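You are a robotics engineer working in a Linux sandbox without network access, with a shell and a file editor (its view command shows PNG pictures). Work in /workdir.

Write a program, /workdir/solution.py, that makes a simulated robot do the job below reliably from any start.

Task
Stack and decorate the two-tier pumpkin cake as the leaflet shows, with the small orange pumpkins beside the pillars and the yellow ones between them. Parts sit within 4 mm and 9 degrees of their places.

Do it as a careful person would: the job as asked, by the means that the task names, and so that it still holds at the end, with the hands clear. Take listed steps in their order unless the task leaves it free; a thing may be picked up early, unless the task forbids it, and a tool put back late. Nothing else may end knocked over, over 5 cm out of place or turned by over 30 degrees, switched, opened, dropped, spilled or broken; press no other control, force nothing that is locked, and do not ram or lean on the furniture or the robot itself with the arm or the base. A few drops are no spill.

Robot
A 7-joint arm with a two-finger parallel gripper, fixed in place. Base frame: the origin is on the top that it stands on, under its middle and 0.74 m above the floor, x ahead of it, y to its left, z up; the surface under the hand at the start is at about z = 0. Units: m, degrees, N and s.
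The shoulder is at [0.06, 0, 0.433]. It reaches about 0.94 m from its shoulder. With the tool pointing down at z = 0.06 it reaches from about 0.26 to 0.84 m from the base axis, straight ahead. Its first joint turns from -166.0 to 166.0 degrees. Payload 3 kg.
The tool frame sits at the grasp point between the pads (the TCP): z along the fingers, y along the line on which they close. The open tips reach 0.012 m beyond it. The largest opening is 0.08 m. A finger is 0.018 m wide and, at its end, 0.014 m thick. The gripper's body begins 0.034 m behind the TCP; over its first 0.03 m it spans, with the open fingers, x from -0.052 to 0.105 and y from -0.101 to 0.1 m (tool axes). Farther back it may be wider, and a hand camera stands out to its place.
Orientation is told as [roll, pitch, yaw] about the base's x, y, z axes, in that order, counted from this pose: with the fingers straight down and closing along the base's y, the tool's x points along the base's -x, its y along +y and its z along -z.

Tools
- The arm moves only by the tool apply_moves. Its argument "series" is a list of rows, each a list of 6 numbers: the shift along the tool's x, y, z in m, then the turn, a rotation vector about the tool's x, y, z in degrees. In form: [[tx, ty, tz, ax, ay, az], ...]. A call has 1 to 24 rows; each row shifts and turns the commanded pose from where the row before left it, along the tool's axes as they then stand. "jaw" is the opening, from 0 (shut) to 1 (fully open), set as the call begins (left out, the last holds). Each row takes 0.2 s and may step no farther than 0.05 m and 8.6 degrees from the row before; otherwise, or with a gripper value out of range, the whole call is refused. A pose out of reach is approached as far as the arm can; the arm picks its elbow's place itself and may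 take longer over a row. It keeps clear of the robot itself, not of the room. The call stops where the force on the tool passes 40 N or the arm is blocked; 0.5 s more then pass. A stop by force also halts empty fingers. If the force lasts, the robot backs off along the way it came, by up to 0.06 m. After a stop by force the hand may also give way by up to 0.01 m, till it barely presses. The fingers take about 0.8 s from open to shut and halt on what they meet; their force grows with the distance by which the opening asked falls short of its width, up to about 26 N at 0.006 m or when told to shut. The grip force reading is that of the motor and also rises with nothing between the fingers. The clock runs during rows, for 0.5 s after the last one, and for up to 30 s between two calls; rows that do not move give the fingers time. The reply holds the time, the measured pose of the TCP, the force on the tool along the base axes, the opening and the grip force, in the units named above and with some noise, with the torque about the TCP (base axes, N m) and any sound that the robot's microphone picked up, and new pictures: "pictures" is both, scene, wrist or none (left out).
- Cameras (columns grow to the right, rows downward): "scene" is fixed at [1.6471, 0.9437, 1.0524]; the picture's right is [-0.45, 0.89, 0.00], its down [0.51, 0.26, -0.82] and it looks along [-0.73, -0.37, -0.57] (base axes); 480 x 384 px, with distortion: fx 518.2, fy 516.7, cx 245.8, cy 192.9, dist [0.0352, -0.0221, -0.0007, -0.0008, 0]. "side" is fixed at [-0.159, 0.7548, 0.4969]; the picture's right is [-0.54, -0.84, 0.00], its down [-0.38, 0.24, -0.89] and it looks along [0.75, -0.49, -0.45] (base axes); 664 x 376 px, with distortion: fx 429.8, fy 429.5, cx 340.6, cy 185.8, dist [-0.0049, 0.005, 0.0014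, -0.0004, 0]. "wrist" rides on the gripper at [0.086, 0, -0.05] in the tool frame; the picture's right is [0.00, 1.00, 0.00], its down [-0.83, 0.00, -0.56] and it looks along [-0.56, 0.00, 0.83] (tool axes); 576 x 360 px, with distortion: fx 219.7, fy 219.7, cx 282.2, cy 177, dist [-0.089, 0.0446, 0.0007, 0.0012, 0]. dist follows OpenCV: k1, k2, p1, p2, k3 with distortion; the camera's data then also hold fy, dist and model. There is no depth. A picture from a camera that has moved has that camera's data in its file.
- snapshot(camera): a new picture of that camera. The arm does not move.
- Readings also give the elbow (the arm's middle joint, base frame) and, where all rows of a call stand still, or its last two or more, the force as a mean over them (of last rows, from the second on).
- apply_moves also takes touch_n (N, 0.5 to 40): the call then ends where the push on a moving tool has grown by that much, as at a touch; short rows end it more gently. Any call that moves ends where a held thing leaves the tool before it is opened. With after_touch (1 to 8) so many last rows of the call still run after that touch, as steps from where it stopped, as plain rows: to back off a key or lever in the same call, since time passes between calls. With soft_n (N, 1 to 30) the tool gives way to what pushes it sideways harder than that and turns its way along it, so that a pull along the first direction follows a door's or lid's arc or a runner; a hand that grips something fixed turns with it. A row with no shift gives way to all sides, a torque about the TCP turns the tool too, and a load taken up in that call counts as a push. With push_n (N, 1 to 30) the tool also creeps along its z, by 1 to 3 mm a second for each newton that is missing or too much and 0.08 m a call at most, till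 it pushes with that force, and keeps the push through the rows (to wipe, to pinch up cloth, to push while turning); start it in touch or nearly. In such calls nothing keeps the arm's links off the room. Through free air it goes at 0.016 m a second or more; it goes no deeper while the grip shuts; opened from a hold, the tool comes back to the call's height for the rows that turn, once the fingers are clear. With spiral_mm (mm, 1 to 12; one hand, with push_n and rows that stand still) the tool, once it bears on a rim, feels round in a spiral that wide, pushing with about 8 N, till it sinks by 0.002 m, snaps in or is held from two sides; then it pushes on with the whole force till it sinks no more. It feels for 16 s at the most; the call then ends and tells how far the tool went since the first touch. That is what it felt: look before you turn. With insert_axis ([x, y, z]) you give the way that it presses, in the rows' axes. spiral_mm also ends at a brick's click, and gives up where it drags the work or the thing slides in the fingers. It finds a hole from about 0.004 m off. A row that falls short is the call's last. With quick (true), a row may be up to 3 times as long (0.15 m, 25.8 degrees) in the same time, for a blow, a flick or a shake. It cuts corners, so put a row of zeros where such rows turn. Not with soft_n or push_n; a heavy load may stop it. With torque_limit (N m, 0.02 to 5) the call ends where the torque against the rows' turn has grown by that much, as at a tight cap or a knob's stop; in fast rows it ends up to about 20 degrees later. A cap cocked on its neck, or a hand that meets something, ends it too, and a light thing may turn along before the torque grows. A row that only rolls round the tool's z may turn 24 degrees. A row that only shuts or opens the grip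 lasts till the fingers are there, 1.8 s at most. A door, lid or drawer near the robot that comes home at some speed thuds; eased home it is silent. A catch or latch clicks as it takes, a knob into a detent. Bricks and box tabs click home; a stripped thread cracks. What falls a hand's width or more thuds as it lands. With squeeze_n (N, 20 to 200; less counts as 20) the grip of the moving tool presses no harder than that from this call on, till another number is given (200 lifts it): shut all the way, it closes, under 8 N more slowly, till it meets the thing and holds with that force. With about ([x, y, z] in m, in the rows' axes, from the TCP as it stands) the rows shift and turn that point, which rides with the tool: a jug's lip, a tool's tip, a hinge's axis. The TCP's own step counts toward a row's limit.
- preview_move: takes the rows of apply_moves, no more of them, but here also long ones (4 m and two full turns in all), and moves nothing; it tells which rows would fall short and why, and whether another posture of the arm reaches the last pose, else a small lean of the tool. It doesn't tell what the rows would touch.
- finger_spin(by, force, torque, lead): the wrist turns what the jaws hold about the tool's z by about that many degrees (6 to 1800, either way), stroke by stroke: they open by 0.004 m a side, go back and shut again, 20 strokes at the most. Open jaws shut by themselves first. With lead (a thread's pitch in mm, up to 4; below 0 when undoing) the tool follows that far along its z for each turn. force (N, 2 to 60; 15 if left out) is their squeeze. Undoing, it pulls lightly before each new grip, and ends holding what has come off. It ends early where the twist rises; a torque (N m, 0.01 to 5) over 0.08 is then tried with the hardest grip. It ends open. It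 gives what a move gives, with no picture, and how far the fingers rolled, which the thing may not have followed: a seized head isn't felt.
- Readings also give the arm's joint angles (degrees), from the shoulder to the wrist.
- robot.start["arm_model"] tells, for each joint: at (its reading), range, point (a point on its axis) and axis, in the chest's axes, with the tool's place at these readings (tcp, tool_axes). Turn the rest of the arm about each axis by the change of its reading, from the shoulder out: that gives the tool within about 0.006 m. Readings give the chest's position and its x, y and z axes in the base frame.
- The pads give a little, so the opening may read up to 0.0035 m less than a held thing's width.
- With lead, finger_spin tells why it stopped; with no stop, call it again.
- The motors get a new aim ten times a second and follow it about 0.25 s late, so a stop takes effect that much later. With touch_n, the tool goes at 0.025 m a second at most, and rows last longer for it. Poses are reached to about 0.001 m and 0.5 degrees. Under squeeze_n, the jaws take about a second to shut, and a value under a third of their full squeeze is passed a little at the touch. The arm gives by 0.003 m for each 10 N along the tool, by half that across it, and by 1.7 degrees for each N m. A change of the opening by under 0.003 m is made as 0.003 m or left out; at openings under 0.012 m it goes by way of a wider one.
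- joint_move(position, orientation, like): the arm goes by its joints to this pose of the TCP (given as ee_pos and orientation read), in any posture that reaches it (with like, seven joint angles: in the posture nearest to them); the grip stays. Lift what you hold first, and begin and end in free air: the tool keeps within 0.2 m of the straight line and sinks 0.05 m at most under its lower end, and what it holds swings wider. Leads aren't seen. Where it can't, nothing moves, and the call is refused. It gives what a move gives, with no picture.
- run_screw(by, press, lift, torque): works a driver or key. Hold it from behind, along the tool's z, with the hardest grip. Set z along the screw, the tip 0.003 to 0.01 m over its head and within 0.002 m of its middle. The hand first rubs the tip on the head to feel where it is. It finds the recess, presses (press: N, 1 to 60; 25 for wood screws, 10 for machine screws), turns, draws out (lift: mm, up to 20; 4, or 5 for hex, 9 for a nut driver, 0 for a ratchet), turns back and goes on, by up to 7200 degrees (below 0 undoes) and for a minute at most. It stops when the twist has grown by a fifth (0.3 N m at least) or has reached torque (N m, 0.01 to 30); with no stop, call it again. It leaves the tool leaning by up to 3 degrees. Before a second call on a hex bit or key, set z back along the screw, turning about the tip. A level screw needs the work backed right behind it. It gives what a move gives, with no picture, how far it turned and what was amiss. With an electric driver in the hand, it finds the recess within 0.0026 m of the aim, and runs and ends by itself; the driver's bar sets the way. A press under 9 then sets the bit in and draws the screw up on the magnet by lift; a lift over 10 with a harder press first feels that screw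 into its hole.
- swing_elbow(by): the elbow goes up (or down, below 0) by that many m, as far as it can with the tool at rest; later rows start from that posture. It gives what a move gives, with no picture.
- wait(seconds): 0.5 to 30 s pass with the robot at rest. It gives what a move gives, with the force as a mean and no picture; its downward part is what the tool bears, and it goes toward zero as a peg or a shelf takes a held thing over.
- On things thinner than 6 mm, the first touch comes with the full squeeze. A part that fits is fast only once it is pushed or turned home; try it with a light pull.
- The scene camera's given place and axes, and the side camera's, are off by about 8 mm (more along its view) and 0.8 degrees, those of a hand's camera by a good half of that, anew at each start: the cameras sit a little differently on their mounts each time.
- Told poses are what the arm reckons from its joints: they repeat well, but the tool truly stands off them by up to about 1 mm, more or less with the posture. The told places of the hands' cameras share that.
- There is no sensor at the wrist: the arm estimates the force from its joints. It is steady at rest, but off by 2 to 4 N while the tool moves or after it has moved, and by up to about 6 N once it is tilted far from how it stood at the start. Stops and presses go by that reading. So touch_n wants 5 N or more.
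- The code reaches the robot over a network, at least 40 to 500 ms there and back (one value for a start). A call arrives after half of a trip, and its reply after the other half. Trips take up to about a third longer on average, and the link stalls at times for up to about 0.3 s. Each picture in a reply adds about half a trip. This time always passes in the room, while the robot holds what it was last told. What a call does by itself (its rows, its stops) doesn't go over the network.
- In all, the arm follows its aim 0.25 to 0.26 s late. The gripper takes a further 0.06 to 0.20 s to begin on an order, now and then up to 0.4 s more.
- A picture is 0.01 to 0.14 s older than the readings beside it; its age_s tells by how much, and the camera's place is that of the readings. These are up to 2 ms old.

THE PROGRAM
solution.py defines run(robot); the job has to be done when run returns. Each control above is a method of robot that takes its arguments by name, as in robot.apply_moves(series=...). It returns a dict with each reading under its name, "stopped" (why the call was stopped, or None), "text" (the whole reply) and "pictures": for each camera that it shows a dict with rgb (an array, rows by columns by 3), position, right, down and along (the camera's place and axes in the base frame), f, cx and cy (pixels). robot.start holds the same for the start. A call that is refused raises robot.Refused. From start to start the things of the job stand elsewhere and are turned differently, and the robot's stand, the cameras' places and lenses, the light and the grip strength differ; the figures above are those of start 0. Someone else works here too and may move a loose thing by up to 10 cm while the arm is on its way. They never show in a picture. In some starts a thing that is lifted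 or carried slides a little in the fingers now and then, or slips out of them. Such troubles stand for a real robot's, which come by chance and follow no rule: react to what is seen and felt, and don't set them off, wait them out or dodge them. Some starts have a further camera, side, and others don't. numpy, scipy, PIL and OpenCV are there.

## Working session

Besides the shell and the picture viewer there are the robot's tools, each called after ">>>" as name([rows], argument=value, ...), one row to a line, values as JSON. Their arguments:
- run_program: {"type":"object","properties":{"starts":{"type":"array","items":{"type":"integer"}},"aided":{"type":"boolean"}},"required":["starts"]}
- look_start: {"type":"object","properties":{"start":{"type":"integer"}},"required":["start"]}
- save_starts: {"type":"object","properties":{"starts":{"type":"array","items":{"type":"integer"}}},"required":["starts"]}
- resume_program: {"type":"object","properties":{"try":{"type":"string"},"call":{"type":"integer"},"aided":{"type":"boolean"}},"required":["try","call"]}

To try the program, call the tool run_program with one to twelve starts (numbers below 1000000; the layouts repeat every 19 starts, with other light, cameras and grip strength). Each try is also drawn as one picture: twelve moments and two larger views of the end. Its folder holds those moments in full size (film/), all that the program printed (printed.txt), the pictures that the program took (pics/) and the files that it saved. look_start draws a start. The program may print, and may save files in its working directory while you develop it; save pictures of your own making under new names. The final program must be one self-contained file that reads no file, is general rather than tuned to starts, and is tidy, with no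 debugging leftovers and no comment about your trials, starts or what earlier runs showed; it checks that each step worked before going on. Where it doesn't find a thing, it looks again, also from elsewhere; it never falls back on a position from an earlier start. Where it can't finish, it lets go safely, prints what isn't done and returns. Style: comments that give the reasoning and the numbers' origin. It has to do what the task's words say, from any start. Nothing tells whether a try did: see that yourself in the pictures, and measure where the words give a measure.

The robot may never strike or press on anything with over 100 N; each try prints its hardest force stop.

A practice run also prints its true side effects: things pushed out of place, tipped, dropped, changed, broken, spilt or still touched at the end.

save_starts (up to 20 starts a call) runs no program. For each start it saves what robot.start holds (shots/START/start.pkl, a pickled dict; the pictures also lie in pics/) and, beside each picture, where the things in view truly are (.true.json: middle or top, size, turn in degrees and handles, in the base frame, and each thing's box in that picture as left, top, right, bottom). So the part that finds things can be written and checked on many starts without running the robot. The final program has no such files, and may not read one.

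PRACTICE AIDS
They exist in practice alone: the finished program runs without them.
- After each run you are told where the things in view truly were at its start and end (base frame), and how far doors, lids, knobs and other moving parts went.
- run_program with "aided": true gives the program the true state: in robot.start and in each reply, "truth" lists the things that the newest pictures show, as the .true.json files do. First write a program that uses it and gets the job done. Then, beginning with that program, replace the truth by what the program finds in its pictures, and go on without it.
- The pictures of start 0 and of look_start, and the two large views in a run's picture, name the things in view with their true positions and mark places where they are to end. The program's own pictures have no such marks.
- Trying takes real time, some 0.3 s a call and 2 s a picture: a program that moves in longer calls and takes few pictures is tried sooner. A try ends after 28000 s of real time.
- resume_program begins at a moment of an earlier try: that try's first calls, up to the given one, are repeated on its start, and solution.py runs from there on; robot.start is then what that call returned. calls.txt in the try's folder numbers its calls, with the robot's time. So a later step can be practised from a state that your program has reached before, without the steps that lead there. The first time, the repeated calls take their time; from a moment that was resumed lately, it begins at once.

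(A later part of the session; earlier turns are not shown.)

```bash
cd /workdir; cat src/p0_kit.py; cat src/p4_job.py
```

```text
# ----------------------------------------------------------------------------------- the kit

BOARD_TOP = 0.012
CAKE_TOP, CAKE_RADIUS = 0.078, 0.103                  # the large tier, with its piped edge
GOLD_TOP, GOLD_RADIUS = 0.004, 0.122                  # the card under it
PILLAR_RING, PUMPKIN_RING = 0.045, 0.081              # the circles that its holes lie on
PILLAR_HOLE, PICK_HOLE, PILLAR_MOUTH, STICK_HOLE = 0.0082, 0.0029, 0.005, 0.0045    # radii
PILLAR_TOP = 0.127
PEDESTAL_TOP, PEDESTAL_RADIUS = 0.052, 0.03
PLATE_RADIUS, PLATE_THICKNESS = 0.068, 0.004          # the small tier's plate, with three pegs 12 mm long
TIER_RADIUS, TIER_HEIGHT = 0.047, 0.054               # the small tier, from the plate's underside
TIER_TOP = PILLAR_TOP + TIER_HEIGHT
SPONGE_HEIGHTS = (0.013, 0.024, 0.026, 0.028, 0.030, 0.042, 0.044)
CREAM_EDGES = ((0.016, 1), (0.0214, -1), (0.0333, 1), (0.0387, -1))     # height; +1: the cream is above
TIER_BOARD = ((-0.115, -0.1), (0.185, 0.1))           # corners, from the pedestal, x toward the pillars
LEAFLET_SIZE, LEAFLET_LEAN, LEAFLET_TOP = np.array([0.42, 0.308]), 30.5, 0.27    # the tallest thing
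# Behind the leaflet's lower edge: the front and the underside of a wall shelf, and the wall.
SHELF, WALL = (0.18, 0.68), (0.33, 0.0)

# A part that stands upright in a holder and goes upright into a hole. foot, top, holder (its rim)
# and grip (the TCP) are heights while it is in the holder; `sunk` is how deep it goes into its hole.
# The grip is deep, with pad to spare if the part slides in it. Leans: pillars stand at the edge of
# the reach, so the fingers point outward; for pumpkins the hand leans away from the pillars and the
# camera looks down on the hole; the stick stands close under the robot's plate and is taken almost
# from the side, with the pads' front half (`short`).
Kind = namedtuple('Kind', 'name radius foot top holder grip short sunk opening leans')
PILLAR = Kind('pillar', 0.008, 0.012, 0.127, 0.027, 0.113, 0.0, 0.066, 0.036, (15, 25, 35))
ORANGE = Kind('orange pumpkin', 0.0125, 0.014, 0.058, 0.034, 0.046, 0.0, 0.020, 0.040, (-15, -22))
YELLOW = ORANGE._replace(name='yellow pumpkin')
LARGE = Kind('large pumpkin', 0.022, 0.014, 0.068, 0.034, 0.052, 0.0, 0.020, 0.060, (-15, -25, -35))
STICK = Kind('cinnamon stick', 0.004, 0.012, 0.052, 0.027, 0.041, 0.004, 0.014, 0.020, (-40, -48, -55, -62))
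RODS = (PILLAR, STICK)              # alike at both ends
HOLES = {PILLAR: PILLAR_HOLE, ORANGE: PICK_HOLE, YELLOW: PICK_HOLE, LARGE: PICK_HOLE, STICK: STICK_HOLE}
ON_PICK, ON_FLANK, ON_STEM = 66, 90, 136        # the tilts at which a fallen pumpkin comes to rest

# A hole in the large tier: the part that it takes, its circle and its azimuth from a pillar's hole.
Place = namedtuple('Place', 'kind ring angle')
PLACES = [Place(kind, ring, angle + offset)
          for kind, ring, offset in ((PILLAR, PILLAR_RING, 0), (ORANGE, PUMPKIN_RING, 0), (YELLOW, PUMPKIN_RING, 60))
          for angle in (0, 120, 240)]
TOPPINGS = [Place(LARGE, 0, 0), Place(STICK, 0, 0)]     # on the small tier, one in the other

Pose = namedtuple('Pose', 'middle yaw')


def seated_top(kind, height):
    """The height of a part's top when it stands in a hole whose rim is at `height`."""
    return height - kind.sunk + kind.top - kind.foot


class Disc(Pose):
    """The large tier; yaw is the azimuth of a pillar's hole."""

    def hole(self, place):
        return at_height(self.middle + place.ring * heading(self.yaw + place.angle), CAKE_TOP)



# ------------------------------------------------------------------- ways of doing each thing

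CAMERA = np.array([0.087, 0.0, -0.05])                                      # in the tool's axes
CAMERA_AXES = np.array([[0, 1, 0], [-0.83, 0, -0.56], [-0.56, 0, 0.83]]).T  # right, down, along
GAZE = 23       # from the fingers to the middle of the picture's part above them

# A held part's lower end and its axis, in the tool's axes, and the opening that it was taken with.
Grip = namedtuple('Grip', 'kind tip axis opening by_stem', defaults=(False,))


def part_balls(grip):
    kind = grip.kind
    if kind in RODS:
        stations = [(h, kind.radius) for h in np.linspace(kind.radius, kind.top - kind.foot - kind.radius, 12)]
    else:
        stations = [(0.002, 0.002), (0.01, 0.002), ((kind.holder + kind.top) / 2 - kind.foot, kind.radius)]
    return np.array([[*(grip.tip + h * grip.axis), r] for h, r in stations])


def finger_balls(opening):
    """Each finger with its mount, a little enlarged: what has to be left out of a picture."""
    finger = np.vstack([FINGER, [[x, y, -0.046, 0.003] for x in (-0.009, 0.009) for y in (0.014, 0.03)]])
    finger = finger + [0, opening / 2, 0, 0.0015]
    return [finger, finger * [1, -1, 1, 1]]


def sight_balls(target, camera=CAMERA, first=0.02):
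    """Points on the line from `target` to the camera, which must not be hidden."""
    way = camera - target
    lengths = np.arange(first, np.linalg.norm(way), 0.01)
    return np.c_[target + lengths[:, None] * unit(way), np.zeros(len(lengths))]


def way_out(R):
    """Straight up; backward along the fingers where they lie nearly level under something."""
    return UP if R[2, 2] < -0.8 else -R[:, 2]


class Table:
    """Where the things are, as last seen."""

    def __init__(self):
        self.cake = self.leaflet = None
        self.board = None       # the tier board: its pedestal, and the azimuth of the pillars' end
        self.tier = None        # the small tier's middle while it stands on the pedestal
        self.patches = []       # the two blue boards, as points
        self.waiting = []       # (kind, place) of the parts in their holders
        self.holders = []       # (kind, place) of the emptied holders
        self.filled = set()     # the PLACES that are done
        self.stacked = []       # (radius, top) of the small tier and of what stands on it

    def hole(self, place):
        if place.ring:
            return self.cake.hole(place)
        return at_height(self.cake.middle, self.stacked[(LARGE, STICK).index(place.kind)][1])

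    def drums(self):
        """The cake so far."""
        drums = [(*self.cake.middle[:2], CAKE_RADIUS, 0, CAKE_TOP)]
        drums += [(*self.hole(p)[:2], p.kind.radius, 0, seated_top(p.kind, CAKE_TOP)) for p in self.filled if p.ring]
        if self.stacked:
            drums.append((*self.cake.middle[:2], PLATE_RADIUS, 0, PILLAR_TOP + PLATE_THICKNESS))
        return drums + [(*self.cake.middle[:2], radius, 0, top) for radius, top in self.stacked]

    def card(self):
        return (*self.cake.middle[:2], GOLD_RADIUS, 0, GOLD_TOP)

    def top(self, hole):
        """What that hole is in."""
        return Obstacles([drum for drum in self.drums() if drum[4] == hole[2]])

    def has_room(self, kind, middle):
        """Whether such a part can lie there, and not half in the table, the gold card or a known thing."""
        return self.obstacles(floor=0.0, more=[self.card()]).gap(np.array([[*middle, kind.radius / 2]])) > 0

    def obstacles(self, skip=None, sink=None, floor=BOARD_TOP, more=()):
        """`skip`: a spot whose things are left out. `sink`: the height of a top that a part goes into."""
        drums = [*more] + [(*p[:2], kind.radius, 0, kind.top) for kind, p in self.waiting]
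        drums += [(*p[:2], 0.012 if kind is PILLAR else 0.009, 0, kind.holder) for kind, p in self.holders]
        if self.board:
            drums.append((*self.board.middle[:2], PEDESTAL_RADIUS, 0, PEDESTAL_TOP))
        if self.tier is not None:
            drums += [(*self.tier[:2], PLATE_RADIUS, 0, PEDESTAL_TOP + PLATE_THICKNESS),
                      (*self.tier[:2], TIER_RADIUS, 0, PEDESTAL_TOP + TIER_HEIGHT)]
        drums = [d for d in drums if skip is None or apart(d, skip) > 0.02]
        if self.cake:
            drums += [(*d[:4], d[4] - 0.03 * (d[4] == sink)) for d in self.drums()]
        if not self.leaflet:
            return Obstacles(drums, floor=LEAFLET_TOP)
        foot, level = self.leaflet.middle, turned('z', self.leaflet.yaw)
        axes, half = level @ turned('y', LEAFLET_LEAN), np.array([0.03, *LEAFLET_SIZE / 2])
        room = [(foot + level @ [behind + 1, 0, z + 1], level, np.ones(3)) for behind, z in (SHELF, WALL)]
        return Obstacles(drums, [(foot + axes @ (half * [1, 0, 1]), axes, half)], floor, room)


def view_ways(points, distance, slants, balls, earlier=(), toward=None):
    """Poses that show the points above the fingers, looking at one of the `slants` from straight down.

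    Those from nearer or farther away are for where the hand has no room.
    """
    for (rank, slant), yaw, farther in itertools.product(enumerate(slants), range(0, 360, 15), (0, 0.3, -0.3, 0.6)):
        R = leaning(yaw, slant - GAZE)
        camera = points.mean(axis=0) - distance * (1 + farther) * leaning(yaw, slant)[:, 2]
        right, down, ahead = ((points - camera) @ R @ CAMERA_AXES).T
        outside = (np.abs(right) > 1.15 * ahead) | (down < -0.75 * ahead) | (down > 0.27 * ahead)
        again = sum(np.linalg.norm(camera - c) < 0.3 * distance for c in earlier)
        astray = 0.0 if toward is None else abs(wrap(yaw - toward)) / 60
        cost = 3 * outside.mean() + 0.1 * rank + again + astray + 12 * abs(farther)
        yield Way(cost, [(camera - R @ CAMERA, R)], [balls])


def taking(grip, grasp, R, rise, cost, sight=()):
    """Look from 6 cm back, slide in along the fingers, lift by `rise`, and leave."""
    spread, holding = hand_balls(grip.opening), np.vstack([hand_balls(2 * grip.kind.radius), part_balls(grip)])
    lifted = grasp + rise * UP
    poses = [grasp - 0.06 * R[:, 2], grasp - 0.025 * R[:, 2], grasp, lifted, lifted + 0.05 * way_out(R)]
    arriving = np.vstack([spread, spread - [0, 0, 0.012, 0]])       # else a holder fits between two poses
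    return Way(cost, [(p, R) for p in poses], [np.vstack([spread, *sight]), spread, arriving, holding, holding], grip)


def pick_ways(kind, spot):
    """Out of its holder."""
    for (rank, lean), yaw in itertools.product(enumerate(kind.leans), range(0, 360, 15 if kind is not STICK else 6)):
        R = leaning(yaw, lean)
        grasp = at_height(spot, kind.grip) - kind.short * R[:, 2]
        grip = Grip(kind, R.T @ (at_height(spot, kind.foot) - grasp), R.T @ UP, kind.opening)
        sight = sight_balls(R.T @ (at_height(spot, kind.top) - grasp) + [0, 0, 0.06])
        yield taking(grip, grasp, R, kind.holder - kind.foot + 0.002, 0.1 * rank, sight)


def lean_of(axis):
    """The hand's lean at which a part with that axis (tool axes) stands upright."""
    return np.degrees(np.arctan2(-axis[0], -axis[2]))


LAYING_LEANS = (-45, 25)    # beyond these the camera, or the box opposite it, meets the ground before the fingers


def awkwardness(grip):
    """The cost of holding a fallen part that way.

    At the cake the hand can lean by 60 degrees and list by 10. Held otherwise, a pumpkin has to be
    laid down again, if possible on its pick, as only from there it can be taken well.
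    """
    lean = lean_of(grip.axis)
    if grip.kind in RODS or abs(lean) < 61 and abs(grip.axis[1]) < 0.18:
        return abs(lean + 15) / 30 + 4 * (abs(lean) > 85)        # a level hand seldom finds room at the cake
    tilt = tilt_of(leaning(0, np.clip(lean, *LAYING_LEANS)) @ grip.axis)
    return 5 + np.clip((tilt - ON_PICK) / 8, 0, 3) + 3 * grip.axis[1] ** 2


def fallen_holds(kind, tip, axis):
    """(point to take it at, its tip and axis once it is held, the hand's azimuth, the width to span, cost).

    At best the jaws close across its axis. Where there is no room for that, a pumpkin is taken
    askew, and a rod nearer to its middle, where the closing pads (18 mm wide) also turn it into line.
    """
    length, reach = kind.top - kind.foot, kind.grip - kind.foot
    if kind not in RODS:
        for skew in range(-80, 81, 10):
            yield tip + reach * axis, tip, axis, azimuth_of(axis) + skew, 2 * kind.radius, abs(skew) / 40
        return
    for (tip, axis), lower, skew in itertools.product(
            [(tip, axis), (tip + length * axis, -axis)], length * np.array([0, 0.18, 0.36]), range(-45, 46, 15)):
        point, aligned = tip + (reach - lower) * axis, turned('z', skew) @ axis
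        width = 2 * kind.radius / np.cos(np.radians(skew)) + 0.018 * np.tan(np.radians(abs(skew)))
        cost = lower / 0.01 + abs(skew) / 5
        yield point, point - (reach - lower) * aligned, aligned, azimuth_of(aligned), width, cost


def fallen_ways(kind, tip, axis):
    """The tips pass its middle by 2 mm at least. In line with a rod, the lower corners of leaning tips will do."""
    for (point, held_tip, held_axis, yaw, width, cost), turn, lean, spare in itertools.product(
            fallen_holds(kind, tip, axis), (0, 180), range(-42, 43, 6), (0.016, 0.01, 0.006)):
        R, in_line = leaning(yaw + turn, lean), kind in RODS and abs(held_axis @ axis) > 0.99
        shortest = 0.01 + 0.009 * abs(np.tan(np.radians(lean))) * in_line
        for short in [*np.arange(0, shortest - 0.0005, 0.003), shortest]:
            grasp = point - short * R[:, 2]
            grip = Grip(kind, R.T @ (held_tip - grasp), R.T @ held_axis, width + spare)
            if (part_balls(grip) @ [0, 0, 1, -1]).min() > -0.033:       # clear of the gripper's body
                yield taking(grip, grasp, R, 0.02, cost + awkwardness(grip) + short / 0.004 - spare / 0.006)


def laying_ways(grip, patches, found_at):
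    """Pairs of ways: to lay the held part elsewhere on a board, and to take it from its top end again."""
    kind, spots = grip.kind, np.vstack(patches)
    inside = [p for p in spots if (np.linalg.norm(spots - p, axis=1) < 0.05).sum() > 14 and apart(p, found_at) > 0.04]
    part, hand = part_balls(grip), hand_balls(grip.opening)

    def depth(balls, lean):
        return (balls[:, 3] - balls[:, :3] @ leaning(0, lean)[2]).max()

    def upset(lean, resting):
        """Degrees off a resting tilt, and mm that it drops as the hand meets the board first."""
        drop = max(0.0, depth(hand, lean) - depth(part, lean))
        off = abs(tilt_of(leaning(0, lean) @ grip.axis) - resting)
        return max(off, 3 * off - 30) + 2000 * drop + abs(lean) / 5 + 50 * (resting == ON_STEM)

    choices = itertools.product(range(*LAYING_LEANS), (ON_FLANK,) if kind in RODS else (ON_PICK, ON_STEM))
    lean, resting = min(choices, key=lambda choice: upset(*choice))
    for spot, yaw in itertools.product(inside, range(0, 360, 20)):
        R = leaning(yaw, lean)
        grasp = at_height(spot, BOARD_TOP + 0.002 + max(depth(part, lean), depth(hand, lean)))
        lying = at_height(grasp + R @ (grip.tip + (kind.grip - kind.foot) * grip.axis), BOARD_TOP + kind.radius + 0.006)
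        again = leaning(azimuth_of(R @ grip.axis), -36 if resting == ON_STEM else -18)
        yield (taking(grip, grasp, R, 0.01, 0.0),
               Way(0.0, [(lying - back * again[:, 2], again) for back in (0.06, 0)], [hand] * 2))


def upright(grip, yaw):
    """The tool's axes with which the held part stands upright."""
    R = leaning(yaw, lean_of(grip.axis))
    return Rotation.align_vectors([UP], [R @ grip.axis])[0].as_matrix() @ R


# A hole catches a tip from 2 mm off; a ring of tries that far apart covers 4 mm.
NEAR_MISSES = np.array([np.zeros(3)] + [0.0025 * heading(angle) for angle in (0, 180, 60, 240, 120, 300)])


def sinking(grip, over, R, top):
    """How deep the part is pushed in from the pose `over`. The fit is loose, so it settles the rest by itself.

    The hand stays 2.5 mm off the drum `top`, and the part 3.5 mm off the bottom of its hole.
    """
    return min(grip.kind.sunk - 0.0035, top.gap(posed(hand_balls(grip.kind.opening), over, R)) - 0.0025)


def set_ways(grip, hole, top):
    """Look from a little way out, come over the hole, sink the part by half at least, open."""
    kind = grip.kind
    holding, spread = np.vstack([hand_balls(2 * kind.radius), part_balls(grip)]), hand_balls(kind.opening - 0.004)
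    for yaw in range(0, 360, 10):
        R = upright(grip, yaw)
        over = hole - R @ grip.tip
        depth = sinking(grip, over, R, top)
        look = over + 0.008 * UP + (0.03 * UP if kind is PILLAR else -0.05 * R[:, 2])   # the part mustn't hide the hole
        poses = [look, over + 0.008 * UP, over - depth * UP]
        balls = [np.vstack([holding, sight_balls(R.T @ (hole - look))]), holding, spread]
        if depth > kind.sunk / 2:
            yield Way(1 - depth / kind.sunk, [(p, R) for p in poses], balls, yaw)


# The small tier is wider than the jaws open and its plate is too thin to carry it in a pinch, so it
# is taken as a sandwich: one finger under the plate, the other on the icing. The hand is 0.2 m tall
# this way round and can only get under the plate pitched by 29 degrees; the lower finger then tips
# the tier on its pedestal. Each stage is (distance of the lower pad's heel from the pedestal's axis,
# its height, the hand's pitch). The tip stops 3 mm short of the pedestal, and the last stage is such
# that the tier lies parallel to the fingers when the upper pad arrives, else that pad levers it out.
HEEL = np.array([0.0, -FULL_OPENING / 2, -0.005])
SCOOP = [(0.097, 0.066, 36), (0.077, 0.0505, 34), (0.065, 0.0495, 31), (0.056, 0.0495, 29),
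         (0.050, 0.0515, 27.5), (0.0495, 0.058, 22), (0.047, 0.060, 19.5)]
LIFT = [(0.006, 18), (0.012, 17), (0.03, 14), (0.13, 14)]       # (rise, pitch) with the tier in the grip
# The upper pad only gets wholly onto the icing if the tier overhangs toward the hand. Its pegs
# stand 11 mm off the pedestal, so this much is free.
OVERHANG = 0.008
# The cake pushes back with 0.6 N for each mm under 53 mm and dents from 7 N on; with less than
# 2.5 N the tier's weight levers it out of the grip. This width gives 3 to 4 N.
SANDWICH, SANDWICH_FORCE, SPONGE_STIFFNESS = 0.0475, 3.2, 600.0
JAW_GIVE = 0.006        # how far the jaws stay short of their order at the full squeeze

# The tier in that grip, in the tool's axes: the middle of its underside and its axis, and the
# hand's azimuth from a peg.
HeldTier = namedtuple('HeldTier', 'middle axis offset')
WELL_HELD = HeldTier(np.array([0.0, -TIER_HEIGHT / 2, 0.041]), np.array([0.0, 1.0, 0.0]), 60.0)


def tier_balls(held):
    """The plate's rim, the circle of the pegs' tips and the cake."""
    forward = unit(np.cross([1, 0, 0], held.axis))
    rim = circle(1, 0, 24) @ [np.cross(held.axis, forward), forward, held.axis]
    return np.vstack([np.c_[held.middle + radius * rim + rise * held.axis, np.full(len(rim), ball)]
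                      for radius, rise, ball in ((0.064, 0.002, 0.004), (0.042, -0.006, 0.006), (0.03, 0.034, 0.018))])


def heel_pose(middle, azimuth, reach, height, pitch):
    """The pose of the open hand whose lower pad's heel is `reach` from the axis through `middle`."""
    R = sideways(azimuth, pitch)
    return at_height(middle + reach * heading(azimuth), height) - R @ HEEL, R


def scoop_poses(middle, azimuth):
    """From above, under the plate, and up again."""
    poses = [heel_pose(middle, azimuth, *stage) for stage in SCOOP]
    lifted = [(poses[-1][0] + rise * UP, sideways(azimuth, pitch)) for rise, pitch in LIFT]
    return [(poses[0][0] + 0.1 * UP, poses[0][1])] + poses + lifted


PUSH_OPENING = 0.016


def push_ways(middle, goal):
    """Two finger tips, a little apart so that it doesn't turn, slide the tier by its upper edge.

    The hand leans over the tier, as its far side is out of the upright hand's reach. Where the
    wrist is at its end, the hand may stand askew by less than the angle of friction (19 degrees).
    """
    ahead = unit(at_height(goal - middle, 0))
    for lean, flip, skew in itertools.product((12, 20, 24, 28, 34), (0, 1), (0, 8, -8, 16, -16)):
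        facing = azimuth_of(ahead) + skew
        R = leaning(facing + 180 * flip, (2 * flip - 1) * lean)
        flank = 0.0083 * np.sign(R[2, 0]) * R[:, 0]     # half a finger's width, less what the gap swallows
        end = at_height(goal - TIER_RADIUS * heading(facing), PEDESTAL_TOP + TIER_HEIGHT) + flank
        behind = end - (apart(goal, middle) + 0.009) * ahead
        poses = [behind + 0.05 * UP, behind, end, end - 0.008 * ahead, behind + 0.05 * UP]
        yield Way(lean / 40 + abs(skew) / 20, [(p, R) for p in poses], [HAND] * len(poses))


# The tier comes down tilted, far peg first, as the hand has to pitch by this much to pass the pumpkins.
SEATING_PITCH = 19.5
# (rise, shift toward the hand) of that peg's root over its pillar's mouth; it comes down on its own slant.
LOWER = [(0.06, 0.0), (0.016, -0.004), (0.009, -0.003), (0.003, -0.001)]
# Opened, the lower finger lets the near pegs down into their pillars. Its heel follows the plate's
# arc, so as not to drag it: (shift outward, height, pitch). Then it leaves between plate and pumpkin.
SINK = [(0.001, 0.143, 23.5), (0.0015, 0.136, 27.5), (0.002, 0.129, 30.5), (0.003, 0.1235, 33)]
LEAVE = [(0.06, 0.1235, 27), (0.085, 0.1245, 22), (0.12, 0.137, 22), (0.15, 0.2, 22)]


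def stack_poses(held, cake, pillar):
    """`pillar`: the azimuth of the one that takes the far peg."""
    far = wrap(held.offset - 180, 120) + 180
    toward = np.array([np.sin(np.radians(far)), 0, -np.cos(np.radians(far))])
    peg = held.middle + PILLAR_RING * unit(toward - (toward @ held.axis) * held.axis)
    R, out = sideways(pillar + far, SEATING_PITCH), heading(pillar + far)
    seated = at_height(cake.middle + PILLAR_RING * heading(pillar), PILLAR_TOP) - R @ peg
    poses = [(seated + rise * UP + shift * out, R) for rise, shift in LOWER]
    heel = poses[-1][0] + R @ HEEL
    axis = heel - (heel - cake.middle) @ out * out
    return (poses + [heel_pose(heel, pillar + far, *stage) for stage in SINK]
            + [heel_pose(axis, pillar + far, *stage) for stage in LEAVE])


def carry_poses(first, last, height):
    """Stops between two poses, close enough for straight moves to keep the tier level."""
    start = azimuth_of(-first[1][:, 2])
    turn = wrap(azimuth_of(-last[1][:, 2]) - start)
    return [(at_height(first[0] + share * (last[0] - first[0]), height), sideways(start + share * turn, LIFT[-1][1]))
            for share in np.linspace(0, 1, int(abs(turn) / 25) + 3)]


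Journey = namedtuple('Journey', 'azimuth offset pillar height')


def tier_ways(board, cake):
    """The whole journey at once, as the wrist must not flip on it.

    The pegs can't be seen; they lie 60 and 180 degrees from the board's long axis. Midway between
    two of them the tier tips straight; from nearer to one it tends to roll off sideways.
    """
    spread, holding = hand_balls(FULL_OPENING), np.vstack([hand_balls(SANDWICH), tier_balls(WELL_HELD)])
    upper = HAND[HAND[:, 1] > -0.05]    # at the pillars, the lower end passes the cake alike from all sides
    for side, off in itertools.product((0, 120, 240), (0, -3, 3, -6, 6, -9, 9, -12, 12, -16, 16, -20, 20)):
        azimuth, held = board.yaw + side + off, WELL_HELD._replace(offset=60 + off)
        scooping = scoop_poses(board.middle, azimuth)
        for pillar, height in itertools.product(cake.yaw + np.array([0, 120, 240]), (0.24, 0.3)):
            seating = stack_poses(held, cake, pillar)
            carry = carry_poses(scooping[-1], seating[0], height)
            balls = ([spread] * (1 + len(SCOOP)) + [holding] * (len(LIFT) + len(carry) + 1)
                     + [upper] * (len(seating) - 1))
            journey = Journey(azimuth, held.offset, pillar, height)
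            yield Way(abs(off) / 5 + height, scooping + carry + seating, balls, journey)
```

```bash
cd /workdir; cat src/p5_run.py
```

```text
# ----------------------------------------------------------------------------------- the job

class Job:
    ATTEMPTS = 7        # at each step; a fallen part may take four of them

    def __init__(self, robot):
        self.robot, self.arm, self.table = robot, Arm(robot), Table()
        self.planner = Planner(self.arm)
        self.mount, self.calibrated = np.zeros(6), False
        self.held = None        # a Grip or a HeldTier
        self.origin = None      # the Way by which the held thing was taken, up to the last pose passed
        self.lost_at = None     # where a part left the hand, till it has been looked for
        self.doubted = []       # where a part seemed to wait, but didn't
        self.sandwich, self.strength = SANDWICH, 26.0       # the full squeeze; each grip tells it anew

    # ------------------------------------------------------------------------------ moving

    def load(self):
        if self.held is None:
            return []
        return [part_balls(self.held) if isinstance(self.held, Grip) else tier_balls(self.held)]

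    def check_hold(self):
        """A hard part keeps the jaws apart (the pads give by up to 5 mm); the soft tier is checked by sight."""
        grip, width = self.held, self.arm.width
        if not isinstance(grip, Grip) or -0.006 < width - 2 * grip.kind.radius < 0.003:
            return
        if grip.kind not in (ORANGE, YELLOW) or not 0.001 < width < 0.005:
            self.held, self.lost_at = None, self.arm.p
            raise Trouble(f'the {grip.kind.name} is not in the fingers')
        if not grip.by_stem:        # its body has slid past the pads, which takes 2 cm
            self.held = grip._replace(tip=self.origin.note.tip - 0.02 * grip.axis, by_stem=True)
            raise Trouble(f'the {grip.kind.name} hangs by its stem')

    def follow(self, motion):
        """A stop for a lost thing also comes when it has only slid; then the move goes on."""
        for _ in range(3):
            stopped = motion()
            self.check_hold()
            if not stopped:
                return
            if 'left the tool' not in stopped:
                break
            if isinstance(self.held, HeldTier) and self.sandwich_force() < 0.3 * SANDWICH_FORCE:
                self.held = None
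                raise Trouble('the small tier slipped out of the grip')
        raise Trouble(f'the arm was stopped ({stopped})')

    def go(self, p, R, **options):
        self.follow(lambda: self.arm.move(p, R, **options))

    def plan(self, ways, obstacles, what, least=0.001):
        way = self.planner.best(ways, obstacles, least)
        if way is None:
            raise Trouble(f'there is no free way to {what}')
        return way

    def travel(self, way):
        balls = np.vstack([hand_balls(self.arm.width), *self.load()])
        self.follow(lambda: self.planner.travel(way, self.table.obstacles(), balls, bool(self.held)))

    def back_off(self):
        """Out from between things after a step has failed; a hand that is high up is clear already."""
        arm = self.arm
        if self.table.obstacles().gap(posed(np.vstack([hand_balls(arm.width), *self.load()]), arm.p, arm.R)) < 0.01:
            arm.move(arm.p + 0.04 * (UP if self.held else way_out(arm.R)), arm.R, step=0.005)

    # ----------------------------------------------------------------------------- looking

    def past_the_hand(self, picture, hidden=()):
        carried = finger_balls(self.arm.width) + self.load()
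        return View(picture, self.mount, [posed(balls, self.arm.p, self.arm.R) for balls in carried] + list(hidden))

    def view(self, hidden=()):
        picture = self.arm.picture()
        self.check_hold()
        return self.past_the_hand(picture, hidden)

    def look_at(self, points, distance, slants, earlier=None, toward=None, hidden=()):
        """Goes where the points are in view, but not to an `earlier` place of the camera."""
        earlier = [] if earlier is None else earlier
        balls = np.vstack([hand_balls(self.arm.width), *self.load()])
        ways = view_ways(points, distance, slants, balls, earlier, toward)
        self.travel(self.plan(ways, self.table.obstacles(), 'look from', least=0.012))
        view = self.view(hidden)
        earlier.append(view.origin)
        return view

    def glance(self):
        """A first idea of the cake and the leaflet from the fixed camera, good to about 2 cm."""
        view = View(self.robot.start['pictures']['scene'])
        for middle, _, _ in search(view, CAKE_PATTERN, grid([0.3, 0], 0.75, 0.02), 0.02, least=0.7):
            self.table.cake, self.table.leaflet = Disc(middle, 0.0), find_leaflet(view, middle, least=0.55)

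    def overview(self):
        """From high up: the cake roughly, the leaflet and the two boards; sweeps the table if need be."""
        table, earlier = self.table, []
        sweep = [0.5 * heading(azimuth) for azimuth in (0, 35, -35, 70, -70)]
        middle = table.cake.middle if table.cake else sweep.pop(0)
        for _ in range(9):
            points = circle(0.25, 0.03)
            if table.leaflet:       # the boards lie left and right of the cake, as the leaflet faces it
                points = points * [0.8, 1.5, 1] @ turned('z', table.leaflet.yaw).T
            view = self.look_at(middle + points, 0.46, (5, 15, -10), earlier)
            found = search(view, CAKE_FROM_ABOVE, grid(middle, 0.3, 0.015), 0.015, least=0.6)
            if found:
                middle = found[0][0]
                table.leaflet = (find_leaflet(view, middle, table.leaflet) or find_leaflet(view, middle)
                                 or table.leaflet)
                table.patches = blue_patches(view, middle)
                if table.leaflet and len(table.patches) == 2:
                    table.cake = Disc(middle, table.cake.yaw if table.cake else 0.0)
                    return view
            elif sweep:
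                middle = sweep.pop(0)
        raise Trouble('the cake, the leaflet and the two boards were not all found')

    def calibrate(self):
        """The hand's camera is up to 1 cm off its told place; the cake's holes, seen from four sides, tell how."""
        table, views, cakes = self.table, [], []
        for turn, slant in ((-70, 28), (70, 28), (0, 38), (0, -10), (-35, 10), (35, 10)):
            view = self.look_at(table.cake.middle + circle(0.09, CAKE_TOP), 0.21, (slant,),
                                toward=azimuth_of(table.cake.middle) + turn)
            cake = find_cake(view, table.cake.middle, 0.04, table.filled)
            if cake:
                views, cakes = views + [view], cakes + [cake]
            if len(views) == 4:
                mount, cake, misfit = calibrate(views, cakes, table.filled)
                if misfit < 1.2:
                    self.mount, self.calibrated, table.cake = mount, True, cake
                    return
                break
        raise Trouble("the cake's holes were not seen in the same places from four sides")

    def locate_cake(self):
        """By its marks; once the small tier covers those, by the topmost hole."""
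        table, earlier = self.table, []
        for _ in range(3):
            top = table.stacked[-1][1] if table.stacked else CAKE_TOP
            view = self.look_at(table.cake.middle + circle(0.09, top), 0.23, (5, 18), earlier)
            if table.stacked:
                radius = PICK_HOLE if len(table.stacked) == 1 else STICK_HOLE
                hole = find_hole(view, at_height(table.cake.middle, top), radius, 0.025)
                cake = None if hole is None else table.cake._replace(middle=at_height(hole, 0))
            else:
                cake = find_cake(view, table.cake.middle, 0.12, table.filled)
            if cake:
                table.cake = cake
                return
        raise Trouble('the cake is not where it was')

    def missing(self):
        """The kinds of which fewer are known than the cake still needs."""
        needed = [place.kind for place in PLACES + TOPPINGS if place not in self.table.filled]
        known = [kind for kind, _ in self.table.waiting] + ([self.held.kind] if isinstance(self.held, Grip) else [])
        return [kind for kind in set(needed) if known.count(kind) < needed.count(kind)]

    def look_at_boards(self):
        """Finds the parts and the small tier; looks from other sides while something is missing."""
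        table, earlier = self.table, []
        table.waiting, table.tier = [], None
        # What stands on the cake must not be taken for a part on a board behind it.
        cake = [np.c_[np.vstack([circle(r, z) for z in (0, top)]) + [x, y, 0], np.zeros(24)]
                for x, y, r, _, top in table.drums()]
        for patch in table.patches * 4:
            points = np.vstack([patch[::3], patch[::7] + 0.09 * UP])
            view = self.look_at(points, 0.3, (15, 5, -15, 28), earlier, hidden=cake)
            poses = on_blue(view, grid(patch.mean(axis=0), 0.2, 0.003))
            for shape, count in ((PILLAR, 3), (LARGE, 1), (ORANGE, 6), (STICK, 1)):
                for kind, spot in find_parts(view, shape, poses, count):
                    if all(apart(spot, other) > 0.03 for _, other in table.waiting):
                        table.waiting.append((kind, spot))
            if table.tier is None and not table.stacked:
                table.tier = find_tier(view, patch.mean(axis=0), 0.15)
                if table.tier is not None:
                    table.board = find_board(view, table.tier) or table.board
            if not self.missing() and (table.stacked or table.tier is not None and table.board):
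                return

    def survey(self):
        view = self.overview()
        if self.calibrated:
            self.locate_cake()
        else:
            self.calibrate()
            view.remount(self.mount)
            self.table.leaflet = find_leaflet(view, self.table.cake.middle, self.table.leaflet) or self.table.leaflet
        self.look_at_boards()

    # ------------------------------------------------------------------- the upright parts

    def pick(self, kind):
        table, arm = self.table, self.arm
        least = -0.002 if kind is STICK else 0.001      # under the robot's plate a finger may have to brush it
        options = [(self.planner.best(pick_ways(kind, spot), table.obstacles(skip=spot), least), spot)
                   for other, spot in table.waiting if other is kind]
        way, spot = min(options, key=lambda option: option[0].cost if option[0] else np.inf)
        if way is None:
            self.doubt(spot, f'there is no free way to the {kind.name}')
        arm.jaws(kind.opening)
        self.travel(way)
        # Measured again from the very posture that takes it, so that the arm's own errors cancel.
        found = find_parts(self.view(), kind, grid(spot, 0.006, 0.003), 1)
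        if not found or found[0][0] is not kind or apart(found[0][1], spot) > 0.006:
            self.doubt(spot, f'the {kind.name} is not where it was')
        table.waiting = [entry for entry in table.waiting if entry[1] is not spot]
        table.holders.append((kind, spot))
        self.take(way._replace(poses=[(p + found[0][1] - spot, R) for p, R in way.poses]))

    def doubt(self, spot, why):
        """What is taken for a waiting part a second time, and again isn't one, may be a fallen one."""
        self.table.waiting = [entry for entry in self.table.waiting if entry[1] is not spot]
        if any(apart(spot, other) < 0.02 for other in self.doubted):
            self.lost_at = spot
        self.doubted.append(spot)
        raise Trouble(why)

    def take(self, way, fallen=False):
        """Beside a fallen part the fingers feel their way, and may meet the ground a little early."""
        arm, kind, (grasp, R) = self.arm, way.note.kind, way.poses[2]
        self.go(*way.poses[1])
        if fallen:
            arm.move(grasp, R, step=0.003, touch_n=10)
            if np.linalg.norm(grasp - arm.p) > 0.005:
                raise Trouble(f'the fingers did not get down beside the {kind.name}')
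            way = way._replace(note=way.note._replace(tip=way.note.tip + R.T @ (grasp - arm.p)))
            for opening in np.linspace(way.note.opening, 2 * kind.radius + 0.003, 3)[1:]:
                arm.jaws(opening)       # a finger that arrives at full speed flings it away
        else:
            self.go(grasp, R, step=0.008)
        arm.jaws(0.0, squeeze_n=20 if kind is STICK else 200)       # the full squeeze cracks cinnamon
        self.held, self.origin = way.note, way
        self.check_hold()
        self.strength = arm.squeeze
        self.go(*way.poses[3], step=0.006)
        self.go(*way.poses[4])

    def fallen_candidates(self, kind, spots):
        """What looks like that part and is not a known thing: (middle, yaw, the height that it lies on).

        The gold card's shaded rim looks just like the stick, so that is left out too.
        """
        table, earlier = self.table, []
        for spot in spots:
            try:
                view = self.look_at(at_height(spot, 0) + circle(0.18, 0), 0.36, (5, 15, 28), earlier)
            except Trouble:
                continue
            grounds = [(spot, 0.22, BOARD_TOP / 2), (table.cake.middle, CAKE_RADIUS, CAKE_TOP)]
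            rim = (*table.cake.middle[:2], GOLD_RADIUS + 0.01, 0, 0.02)
            things = table.obstacles(floor=0.0, more=[rim] * (kind is STICK))
            for middle, reach, ground in grounds + [(table.cake.middle, TIER_RADIUS, TIER_TOP)] * bool(table.stacked):
                found = find_lying(view, kind, middle, reach, ground)
                for p, yaw in sorted(found, key=lambda pose: apart(pose[0], spot)):
                    if apart(p, middle) < reach and things.gap(sight_balls(p, view.origin, 0.0)) > -0.002:
                        yield p, yaw, ground

    def inspect(self, kind, middle, yaw, ground):
        """A candidate from three sides; returns its pose, or None if it isn't that part, and the views."""
        earlier, sides = [], (yaw if kind in RODS else azimuth_of(middle)) + np.array([-90, 90, 0])
        views = [self.look_at(middle + circle(0.06, 0), 0.19, (32, 22, 12), earlier, side) for side in sides]
        sightings = [(view, *found) for view in views for found in find_lying(view, kind, middle, 0.02, ground)[:1]]
        return fit_lying(kind, *zip(*sightings)) if len(sightings) > 1 else None, views

    def find_fallen(self, kind):
        """Looks where it was lost, then twice over the table."""
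        spots = [self.table.cake.middle] + [patch.mean(axis=0) for patch in self.table.patches]
        spots, self.lost_at, tried = [self.lost_at] * (self.lost_at is not None) + 2 * spots, None, []
        for middle, yaw, ground in self.fallen_candidates(kind, spots):
            if sum(apart(middle, other) < 0.02 for other in tried) < 2:
                tried.append(middle)
                with contextlib.suppress(Trouble):      # a candidate out of reach is no reason to stop looking
< truncated lines 275-373 >
... self.locate_cake()
            confirmed = apart(table.hole(place), expected) < 0.003
        raise Trouble('the hole was not found')

    def slide(self):
        return np.linalg.norm(self.held.tip - self.origin.note.tip)

    def enters(self, over, R):
        """Sinks the tip 8 mm, feeling at rest after each step, as the force is unsteady on the move.

        A tip beside the hole meets 1.5 to 3 N for each mm, so these steps end under the 7 N that dent.
        After a slide the tip's height is off by up to a fifth of it, so the steps begin that much higher.
        """
        arm, start = self.arm, 0.002 + min(0.005, self.slide() / 5)
        self.go(over + start * UP, R, step=0.004, rest=2)
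        force, sag = arm.force[2], arm.p[2] - over[2] - start
        for depth in (*np.arange(0.0014 - start, -0.001, 0.0014), -0.0003, 0.001, 0.0023, 0.0037, 0.0055, 0.008):
            self.go(over - depth * UP, R, rest=2)
            if arm.force[2] - force > 3.2 or arm.p[2] - (over[2] - depth) - sag > 0.0015:
                self.go(over + (start + 0.003) * UP, R)
                return False
        return True

    def set_in(self, place):
        """Returns whether the part is then seen in its place."""
        table, arm, kind = self.table, self.arm, place.kind
        hole, R = self.come_over(place)
        aim = hole - R @ self.held.tip
        self.go(aim + 0.02 * UP, R, step=0.01)
        self.follow(lambda: arm.align(aim + 0.008 * UP, R, self.held.tip))
        tries = aim + NEAR_MISSES @ turned('z', azimuth_of(np.cross(R[:, 1], UP))).T
        over = next((p for p in tries if self.enters(p, R)), None)
        if over is None:
            raise Trouble(f'the {kind.name} did not go into its hole')
        depth = sinking(self.held, over, R, table.top(table.hole(place)))
        arm.move(over - depth * UP, R, step=0.005, touch_n=6)
        self.check_hold()
        # From 2 cm deep on it is guided, and slips on when let go; a slide in the grip makes the depth less sure.
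        if over[2] - arm.p[2] < min(depth / 2, 0.02 + self.slide()):
            self.go(over + 0.008 * UP, R, step=0.005)
            raise Trouble(f'the {kind.name} stuck in its hole')
        self.held = None
        arm.jaws(kind.opening - 0.004 * (kind is not STICK))
        table.filled.add(place)
        if not place.ring:
            table.stacked.append((kind.radius, seated_top(kind, hole[2])))
        self.go(arm.aim[0] - 0.03 * R[:, 2], R, step=0.01)
        self.go(arm.aim[0] + 0.03 * UP, R)
        return stands_in(self.view(), kind, hole)

    def confirm(self, place):
        """Looks from elsewhere. A hole counts as taken, and is kept clear of, till it is seen empty."""
        table, kind, earlier = self.table, place.kind, []
        hole = table.hole(place)
        for _ in range(3):
            view = self.look_at(hole + circle(0.04, 0.02), 0.2, (30, 40), earlier)
            if stands_in(view, kind, hole):
                return
            if find_hole(view, hole, HOLES[kind], 0.002) is not None:
                table.filled.remove(place)
                del table.stacked[len(table.stacked) - (not place.ring):]
                self.lost_at = hole
                break
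        raise Trouble(f'the {kind.name} does not stand in its hole')

    def add_part(self, place):
        if place in self.table.filled:
            return self.confirm(place)
        if self.lost_at is not None and self.table.holders:
            self.check_holder()
        if self.held is None and self.lost_at is None and any(kind is place.kind for kind, _ in self.table.waiting):
            self.pick(place.kind)
        elif self.held is None:
            self.pick_up(place)
        if not self.set_in(place):
            self.confirm(place)

    # ---------------------------------------------------------------------- the small tier

    def measure_tier(self):
        """The tier and its board in one picture, so that the one is known well against the other."""
        table, earlier = self.table, []
        for _ in range(3):
            points = table.board.middle + board_edges(0.01, 3)[0] @ turned('z', table.board.yaw).T
            view = self.look_at(points, 0.3, (10, 0, 25), earlier)
            tier, board = find_tier(view, table.board.middle, 0.03), find_board(view, table.board.middle)
            if tier is not None and board:
                table.tier, table.board = tier, board
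                return
        raise Trouble('the small tier is not on its pedestal')

    def overhang_tier(self, azimuth):
        table, short = self.table, 0.0
        for pushes in range(5):
            goal = table.board.middle + OVERHANG * heading(azimuth)
            if apart(table.tier, goal) < 0.002:
                return
            # Leaning fingers meet the rounded edge late; a second push makes up for what the first fell short by.
            ahead = unit(at_height(goal - table.tier, 0))
            way = self.plan(push_ways(table.tier, goal + short * ahead), table.obstacles(), 'the small tier')
            self.arm.jaws(PUSH_OPENING)
            self.travel(way)
            self.follow(lambda: self.arm.align(*way.poses[1]))
            self.go(*way.poses[2], step=0.002)
            for pose in way.poses[3:]:
                self.go(*pose)
            self.arm.jaws(FULL_OPENING)
            self.measure_tier()
            short = 0.0 if pushes % 2 else np.clip((goal - table.tier) @ ahead, 0, 0.004)
        raise Trouble('the small tier did not slide to the edge of its pedestal')

    def sight_held_tier(self):
        """Measures the tier in the grip; returns a view of what lies beyond it."""
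        arm, picture = self.arm, self.arm.picture()
        view = View(picture, self.mount, [posed(balls, arm.p, arm.R) for balls in finger_balls(arm.width)])
        for droop, out in ((0, 0), (8, 0.002), (0, 0.008), (14, 0.006)):     # it turns about the lower pad's tip
            turn, pivot = turned('x', droop), np.array([0, self.held.middle[1], 0.012])
            middle = pivot + turn @ (self.held.middle + [0, 0, out] - pivot)
            fit = fit_tier(view, arm.p + arm.R @ middle, arm.R @ turn @ self.held.axis, squashed=0.13)
            if fit:
                self.held = self.held._replace(middle=arm.R.T @ (fit[0] - arm.p), axis=arm.R.T @ fit[1])
                return self.past_the_hand(picture)
        raise Trouble('the small tier is not seen in the grip')

    def scoop_tier(self):
        """Brings the lower finger under the plate; returns the journey, its first poses and the jaws' order."""
        table, arm = self.table, self.arm
        arm.jaws(FULL_OPENING, squeeze_n=200)
        self.measure_tier()
        # The hand's model is generous at its lower end, which has to come within a hair of the table.
        obstacles = table.obstacles(skip=table.board.middle, floor=-0.01)
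        way = self.plan(tier_ways(table.board, table.cake), obstacles, 'the small tier', least=0.0005)
        azimuth = way.note.azimuth
        self.overhang_tier(azimuth)
        # The jaws jerk on by several mm if something soft leaves them short of their order.
        order = arm.order_rounded_down(self.sandwich - JAW_GIVE * SANDWICH_FORCE / self.strength)
        self.travel(way)
        self.follow(lambda: arm.align(*scoop_poses(table.board.middle, azimuth)[1]))
        fit = fit_tier(self.view(), at_height(table.tier, PEDESTAL_TOP), UP, (SANDWICH - self.sandwich) / TIER_HEIGHT)
        if fit is None:
            raise Trouble('the small tier is not where it was')
        # Sideways the hand lines up with the tier; ahead it is the pedestal that limits it.
        overhang = (table.tier - table.board.middle) @ heading(azimuth)
        poses = scoop_poses(fit[0] - overhang * heading(azimuth), azimuth)
        for pose in poses[2:5]:
            self.go(*pose, step=0.004)
        for pose in poses[5:len(SCOOP) + 1]:
            self.go(*pose, step=0.002, turn=1.0)
        return way.note, poses, order

    def sandwich_force(self):
        """A single reading is off by up to 0.7 N."""
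        self.arm.wait(1.5)
        forces = []
        for _ in range(6):
            self.arm.stay()
            forces.append(self.arm.squeeze)
        return np.mean(forces)

    def take_tier(self):
        """The grip is tried in small lifts, while the tier's far edge would still come down on the pedestal."""
        journey, poses, order = self.scoop_tier()
        self.arm.jaws(order)
        self.held, self.origin = WELL_HELD._replace(offset=journey.offset), Way(0.0, poses[:len(SCOOP) + 1], None)
        self.table.tier = None
        force = self.sandwich_force()
        firm = force > 0.7 * SANDWICH_FORCE
        for pose in poses[len(SCOOP) + 1:]:
            if not firm:
                self.sandwich -= max(0.001, round((SANDWICH_FORCE - force) / SPONGE_STIFFNESS, 3))
                raise Trouble('the small tier sits loosely in the grip')
            self.origin.poses.append(pose)
            self.go(*pose, step=0.003 if pose is not poses[-1] else 0.01, turn=1.5)
            self.sight_held_tier()
            # Farther out than 45 mm the pad is on the cake's rounded edge, and it works its way out.
            firm = self.held.middle[2] < 0.045 and self.held.axis[1] > np.cos(np.radians(4.5))
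        return journey

    def return_tier(self):
        """Back onto the pedestal, and out the way that the hand came."""
        arm, poses = self.arm, self.origin.poses
        if apart(arm.p, poses[-1][0]) > 0.02:
            self.carry_tier(poses[-1], max(arm.p[2], poses[-1][0][2]))
        for pose in poses[:len(SCOOP) - 1:-1]:
            arm.move(*pose, step=0.004, turn=1.5)
        self.held = None
        arm.jaws(TIER_HEIGHT + 0.001)
        back = 0.0035 * unit(at_height(-arm.R[:, 2], 0))    # else the opening finger may land on the pedestal's rim
        self.go(arm.aim[0] + back, arm.aim[1])
        arm.jaws(FULL_OPENING)
        for p, R in poses[len(SCOOP) - 1::-1]:
            self.go(p + back, R, step=0.005, turn=1.5)

    def carry_tier(self, pose, height):
        """In slow rows: a joint move jolts enough to work it loose."""
        for p, R in carry_poses((self.arm.p, self.arm.R), pose, height) + [pose]:
            if self.planner.posture(p, R, self.arm.q) is None:
                raise Trouble('there is no free way for the small tier')
            self.go(p, R, step=0.005, turn=1.7)

    def seat_tier(self, journey):
        """Returns whether the tier is then seen in its place."""
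        table, arm = self.table, self.arm
        self.carry_tier(stack_poses(self.held, table.cake, journey.pillar)[0], journey.height)
        # The tier and the pillars' mouths in one picture: the camera's errors are the same for both.
        mouths = sight_marks(self.sight_held_tier(), table.cake, table.filled)
        if len(mouths) < 2:
            raise Trouble('the pillars are not where they were')
        shift = at_height(np.mean([p - table.hole(place) for place, p in mouths.items()], axis=0), 0)
        cake = table.cake._replace(middle=table.cake.middle + shift)
        poses = stack_poses(self.held, cake, journey.pillar)
        self.follow(lambda: arm.align(*poses[1]))
        for pose in poses[2:len(LOWER)]:
            self.go(*pose, step=0.002)
        self.held = None
        arm.jaws(FULL_OPENING)
        table.stacked.append((TIER_RADIUS, TIER_TOP))
        for pose in poses[len(LOWER):-2]:
            self.go(*pose, step=0.003, turn=1.5)
        self.go(*poses[-2], step=0.01)
        view = self.view()
        self.go(*poses[-1])
        return sits_on_pillars(view, cake)

    def stack_tier(self):
        table, earlier = self.table, []
        if not table.stacked:
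            self.locate_cake()
            if self.seat_tier(self.take_tier()):
                return
        points = table.cake.middle + circle(TIER_RADIUS, PILLAR_TOP + TIER_HEIGHT / 2)
        if not any(sits_on_pillars(self.look_at(points, 0.2, (55, 45), earlier), table.cake) for _ in range(3)):
            raise Trouble('the small tier does not sit on its pillars')

    # ---------------------------------------------------------------------------- the whole

    def put_back(self):
        """Takes the held part back to its holder; one that had fallen is laid down so that it can be taken better."""
        arm, planned = self.arm, self.origin.note
        poses = [(p - R @ (self.held.tip - planned.tip), R) for p, R in self.origin.poses]
        (grasp, R), lifted, shift = poses[2], poses[3][0], NEAR_MISSES[0]
        if np.linalg.norm(arm.p - grasp) > 0.008:       # else it has hardly left its place
            above = Way(0.0, poses[-1:], self.origin.balls[-1:])
            self.travel(self.plan([above], self.table.obstacles(), 'put it down', least=-0.01))
            for shift in NEAR_MISSES:
                self.go(lifted + shift, R, step=0.006)
                arm.move(grasp + shift, R, step=0.002, touch_n=10)
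                if arm.p[2] < grasp[2] + 0.006:
                    break
        self.held, self.lost_at = None, None if (R @ planned.axis)[2] > 0.9 else arm.p
        arm.jaws(planned.opening)
        for p, R in poses[1::-1]:
            self.go(p + shift, R, step=0.005)

    def get_clear(self, empty_handed):
        if isinstance(self.held, HeldTier):
            self.return_tier()
        if self.held and self.held.by_stem:
            self.put_back()
        self.back_off()
        if self.held and empty_handed:
            self.put_back()

    def attempt(self, step, *arguments):
        """After a trouble everything is looked at anew, as things may have been moved; a lost part is sought first."""
        for failures in range(self.ATTEMPTS):
            try:
                if failures:
                    self.get_clear(empty_handed=failures % 2 == 0)
                if (failures or not self.table.patches) and self.lost_at is None:
                    self.survey()
                return step(*arguments)
            except Exception as trouble:    # also a refused call, or a picture that upsets a fit
                last = trouble
        raise Trouble(last)

    def give_up(self, trouble):
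        try:
            self.get_clear(empty_handed=True)
        except Exception as further:
            print(f'Could not put the held thing back: {further}.')
        left = [place.kind.name for place in PLACES + TOPPINGS if place not in self.table.filled]
        print(f'Stopped: {trouble}. Not done:', ', '.join(left + ['small tier'] * (not self.table.stacked)))

    def run(self):
        self.glance()
        try:
            for place in PLACES:
                self.attempt(self.add_part, place)
            self.attempt(self.stack_tier)
            for place in TOPPINGS:
                self.attempt(self.add_part, place)
        except Trouble as trouble:
            self.give_up(trouble)


def run(robot):
    Job(robot).run()
```

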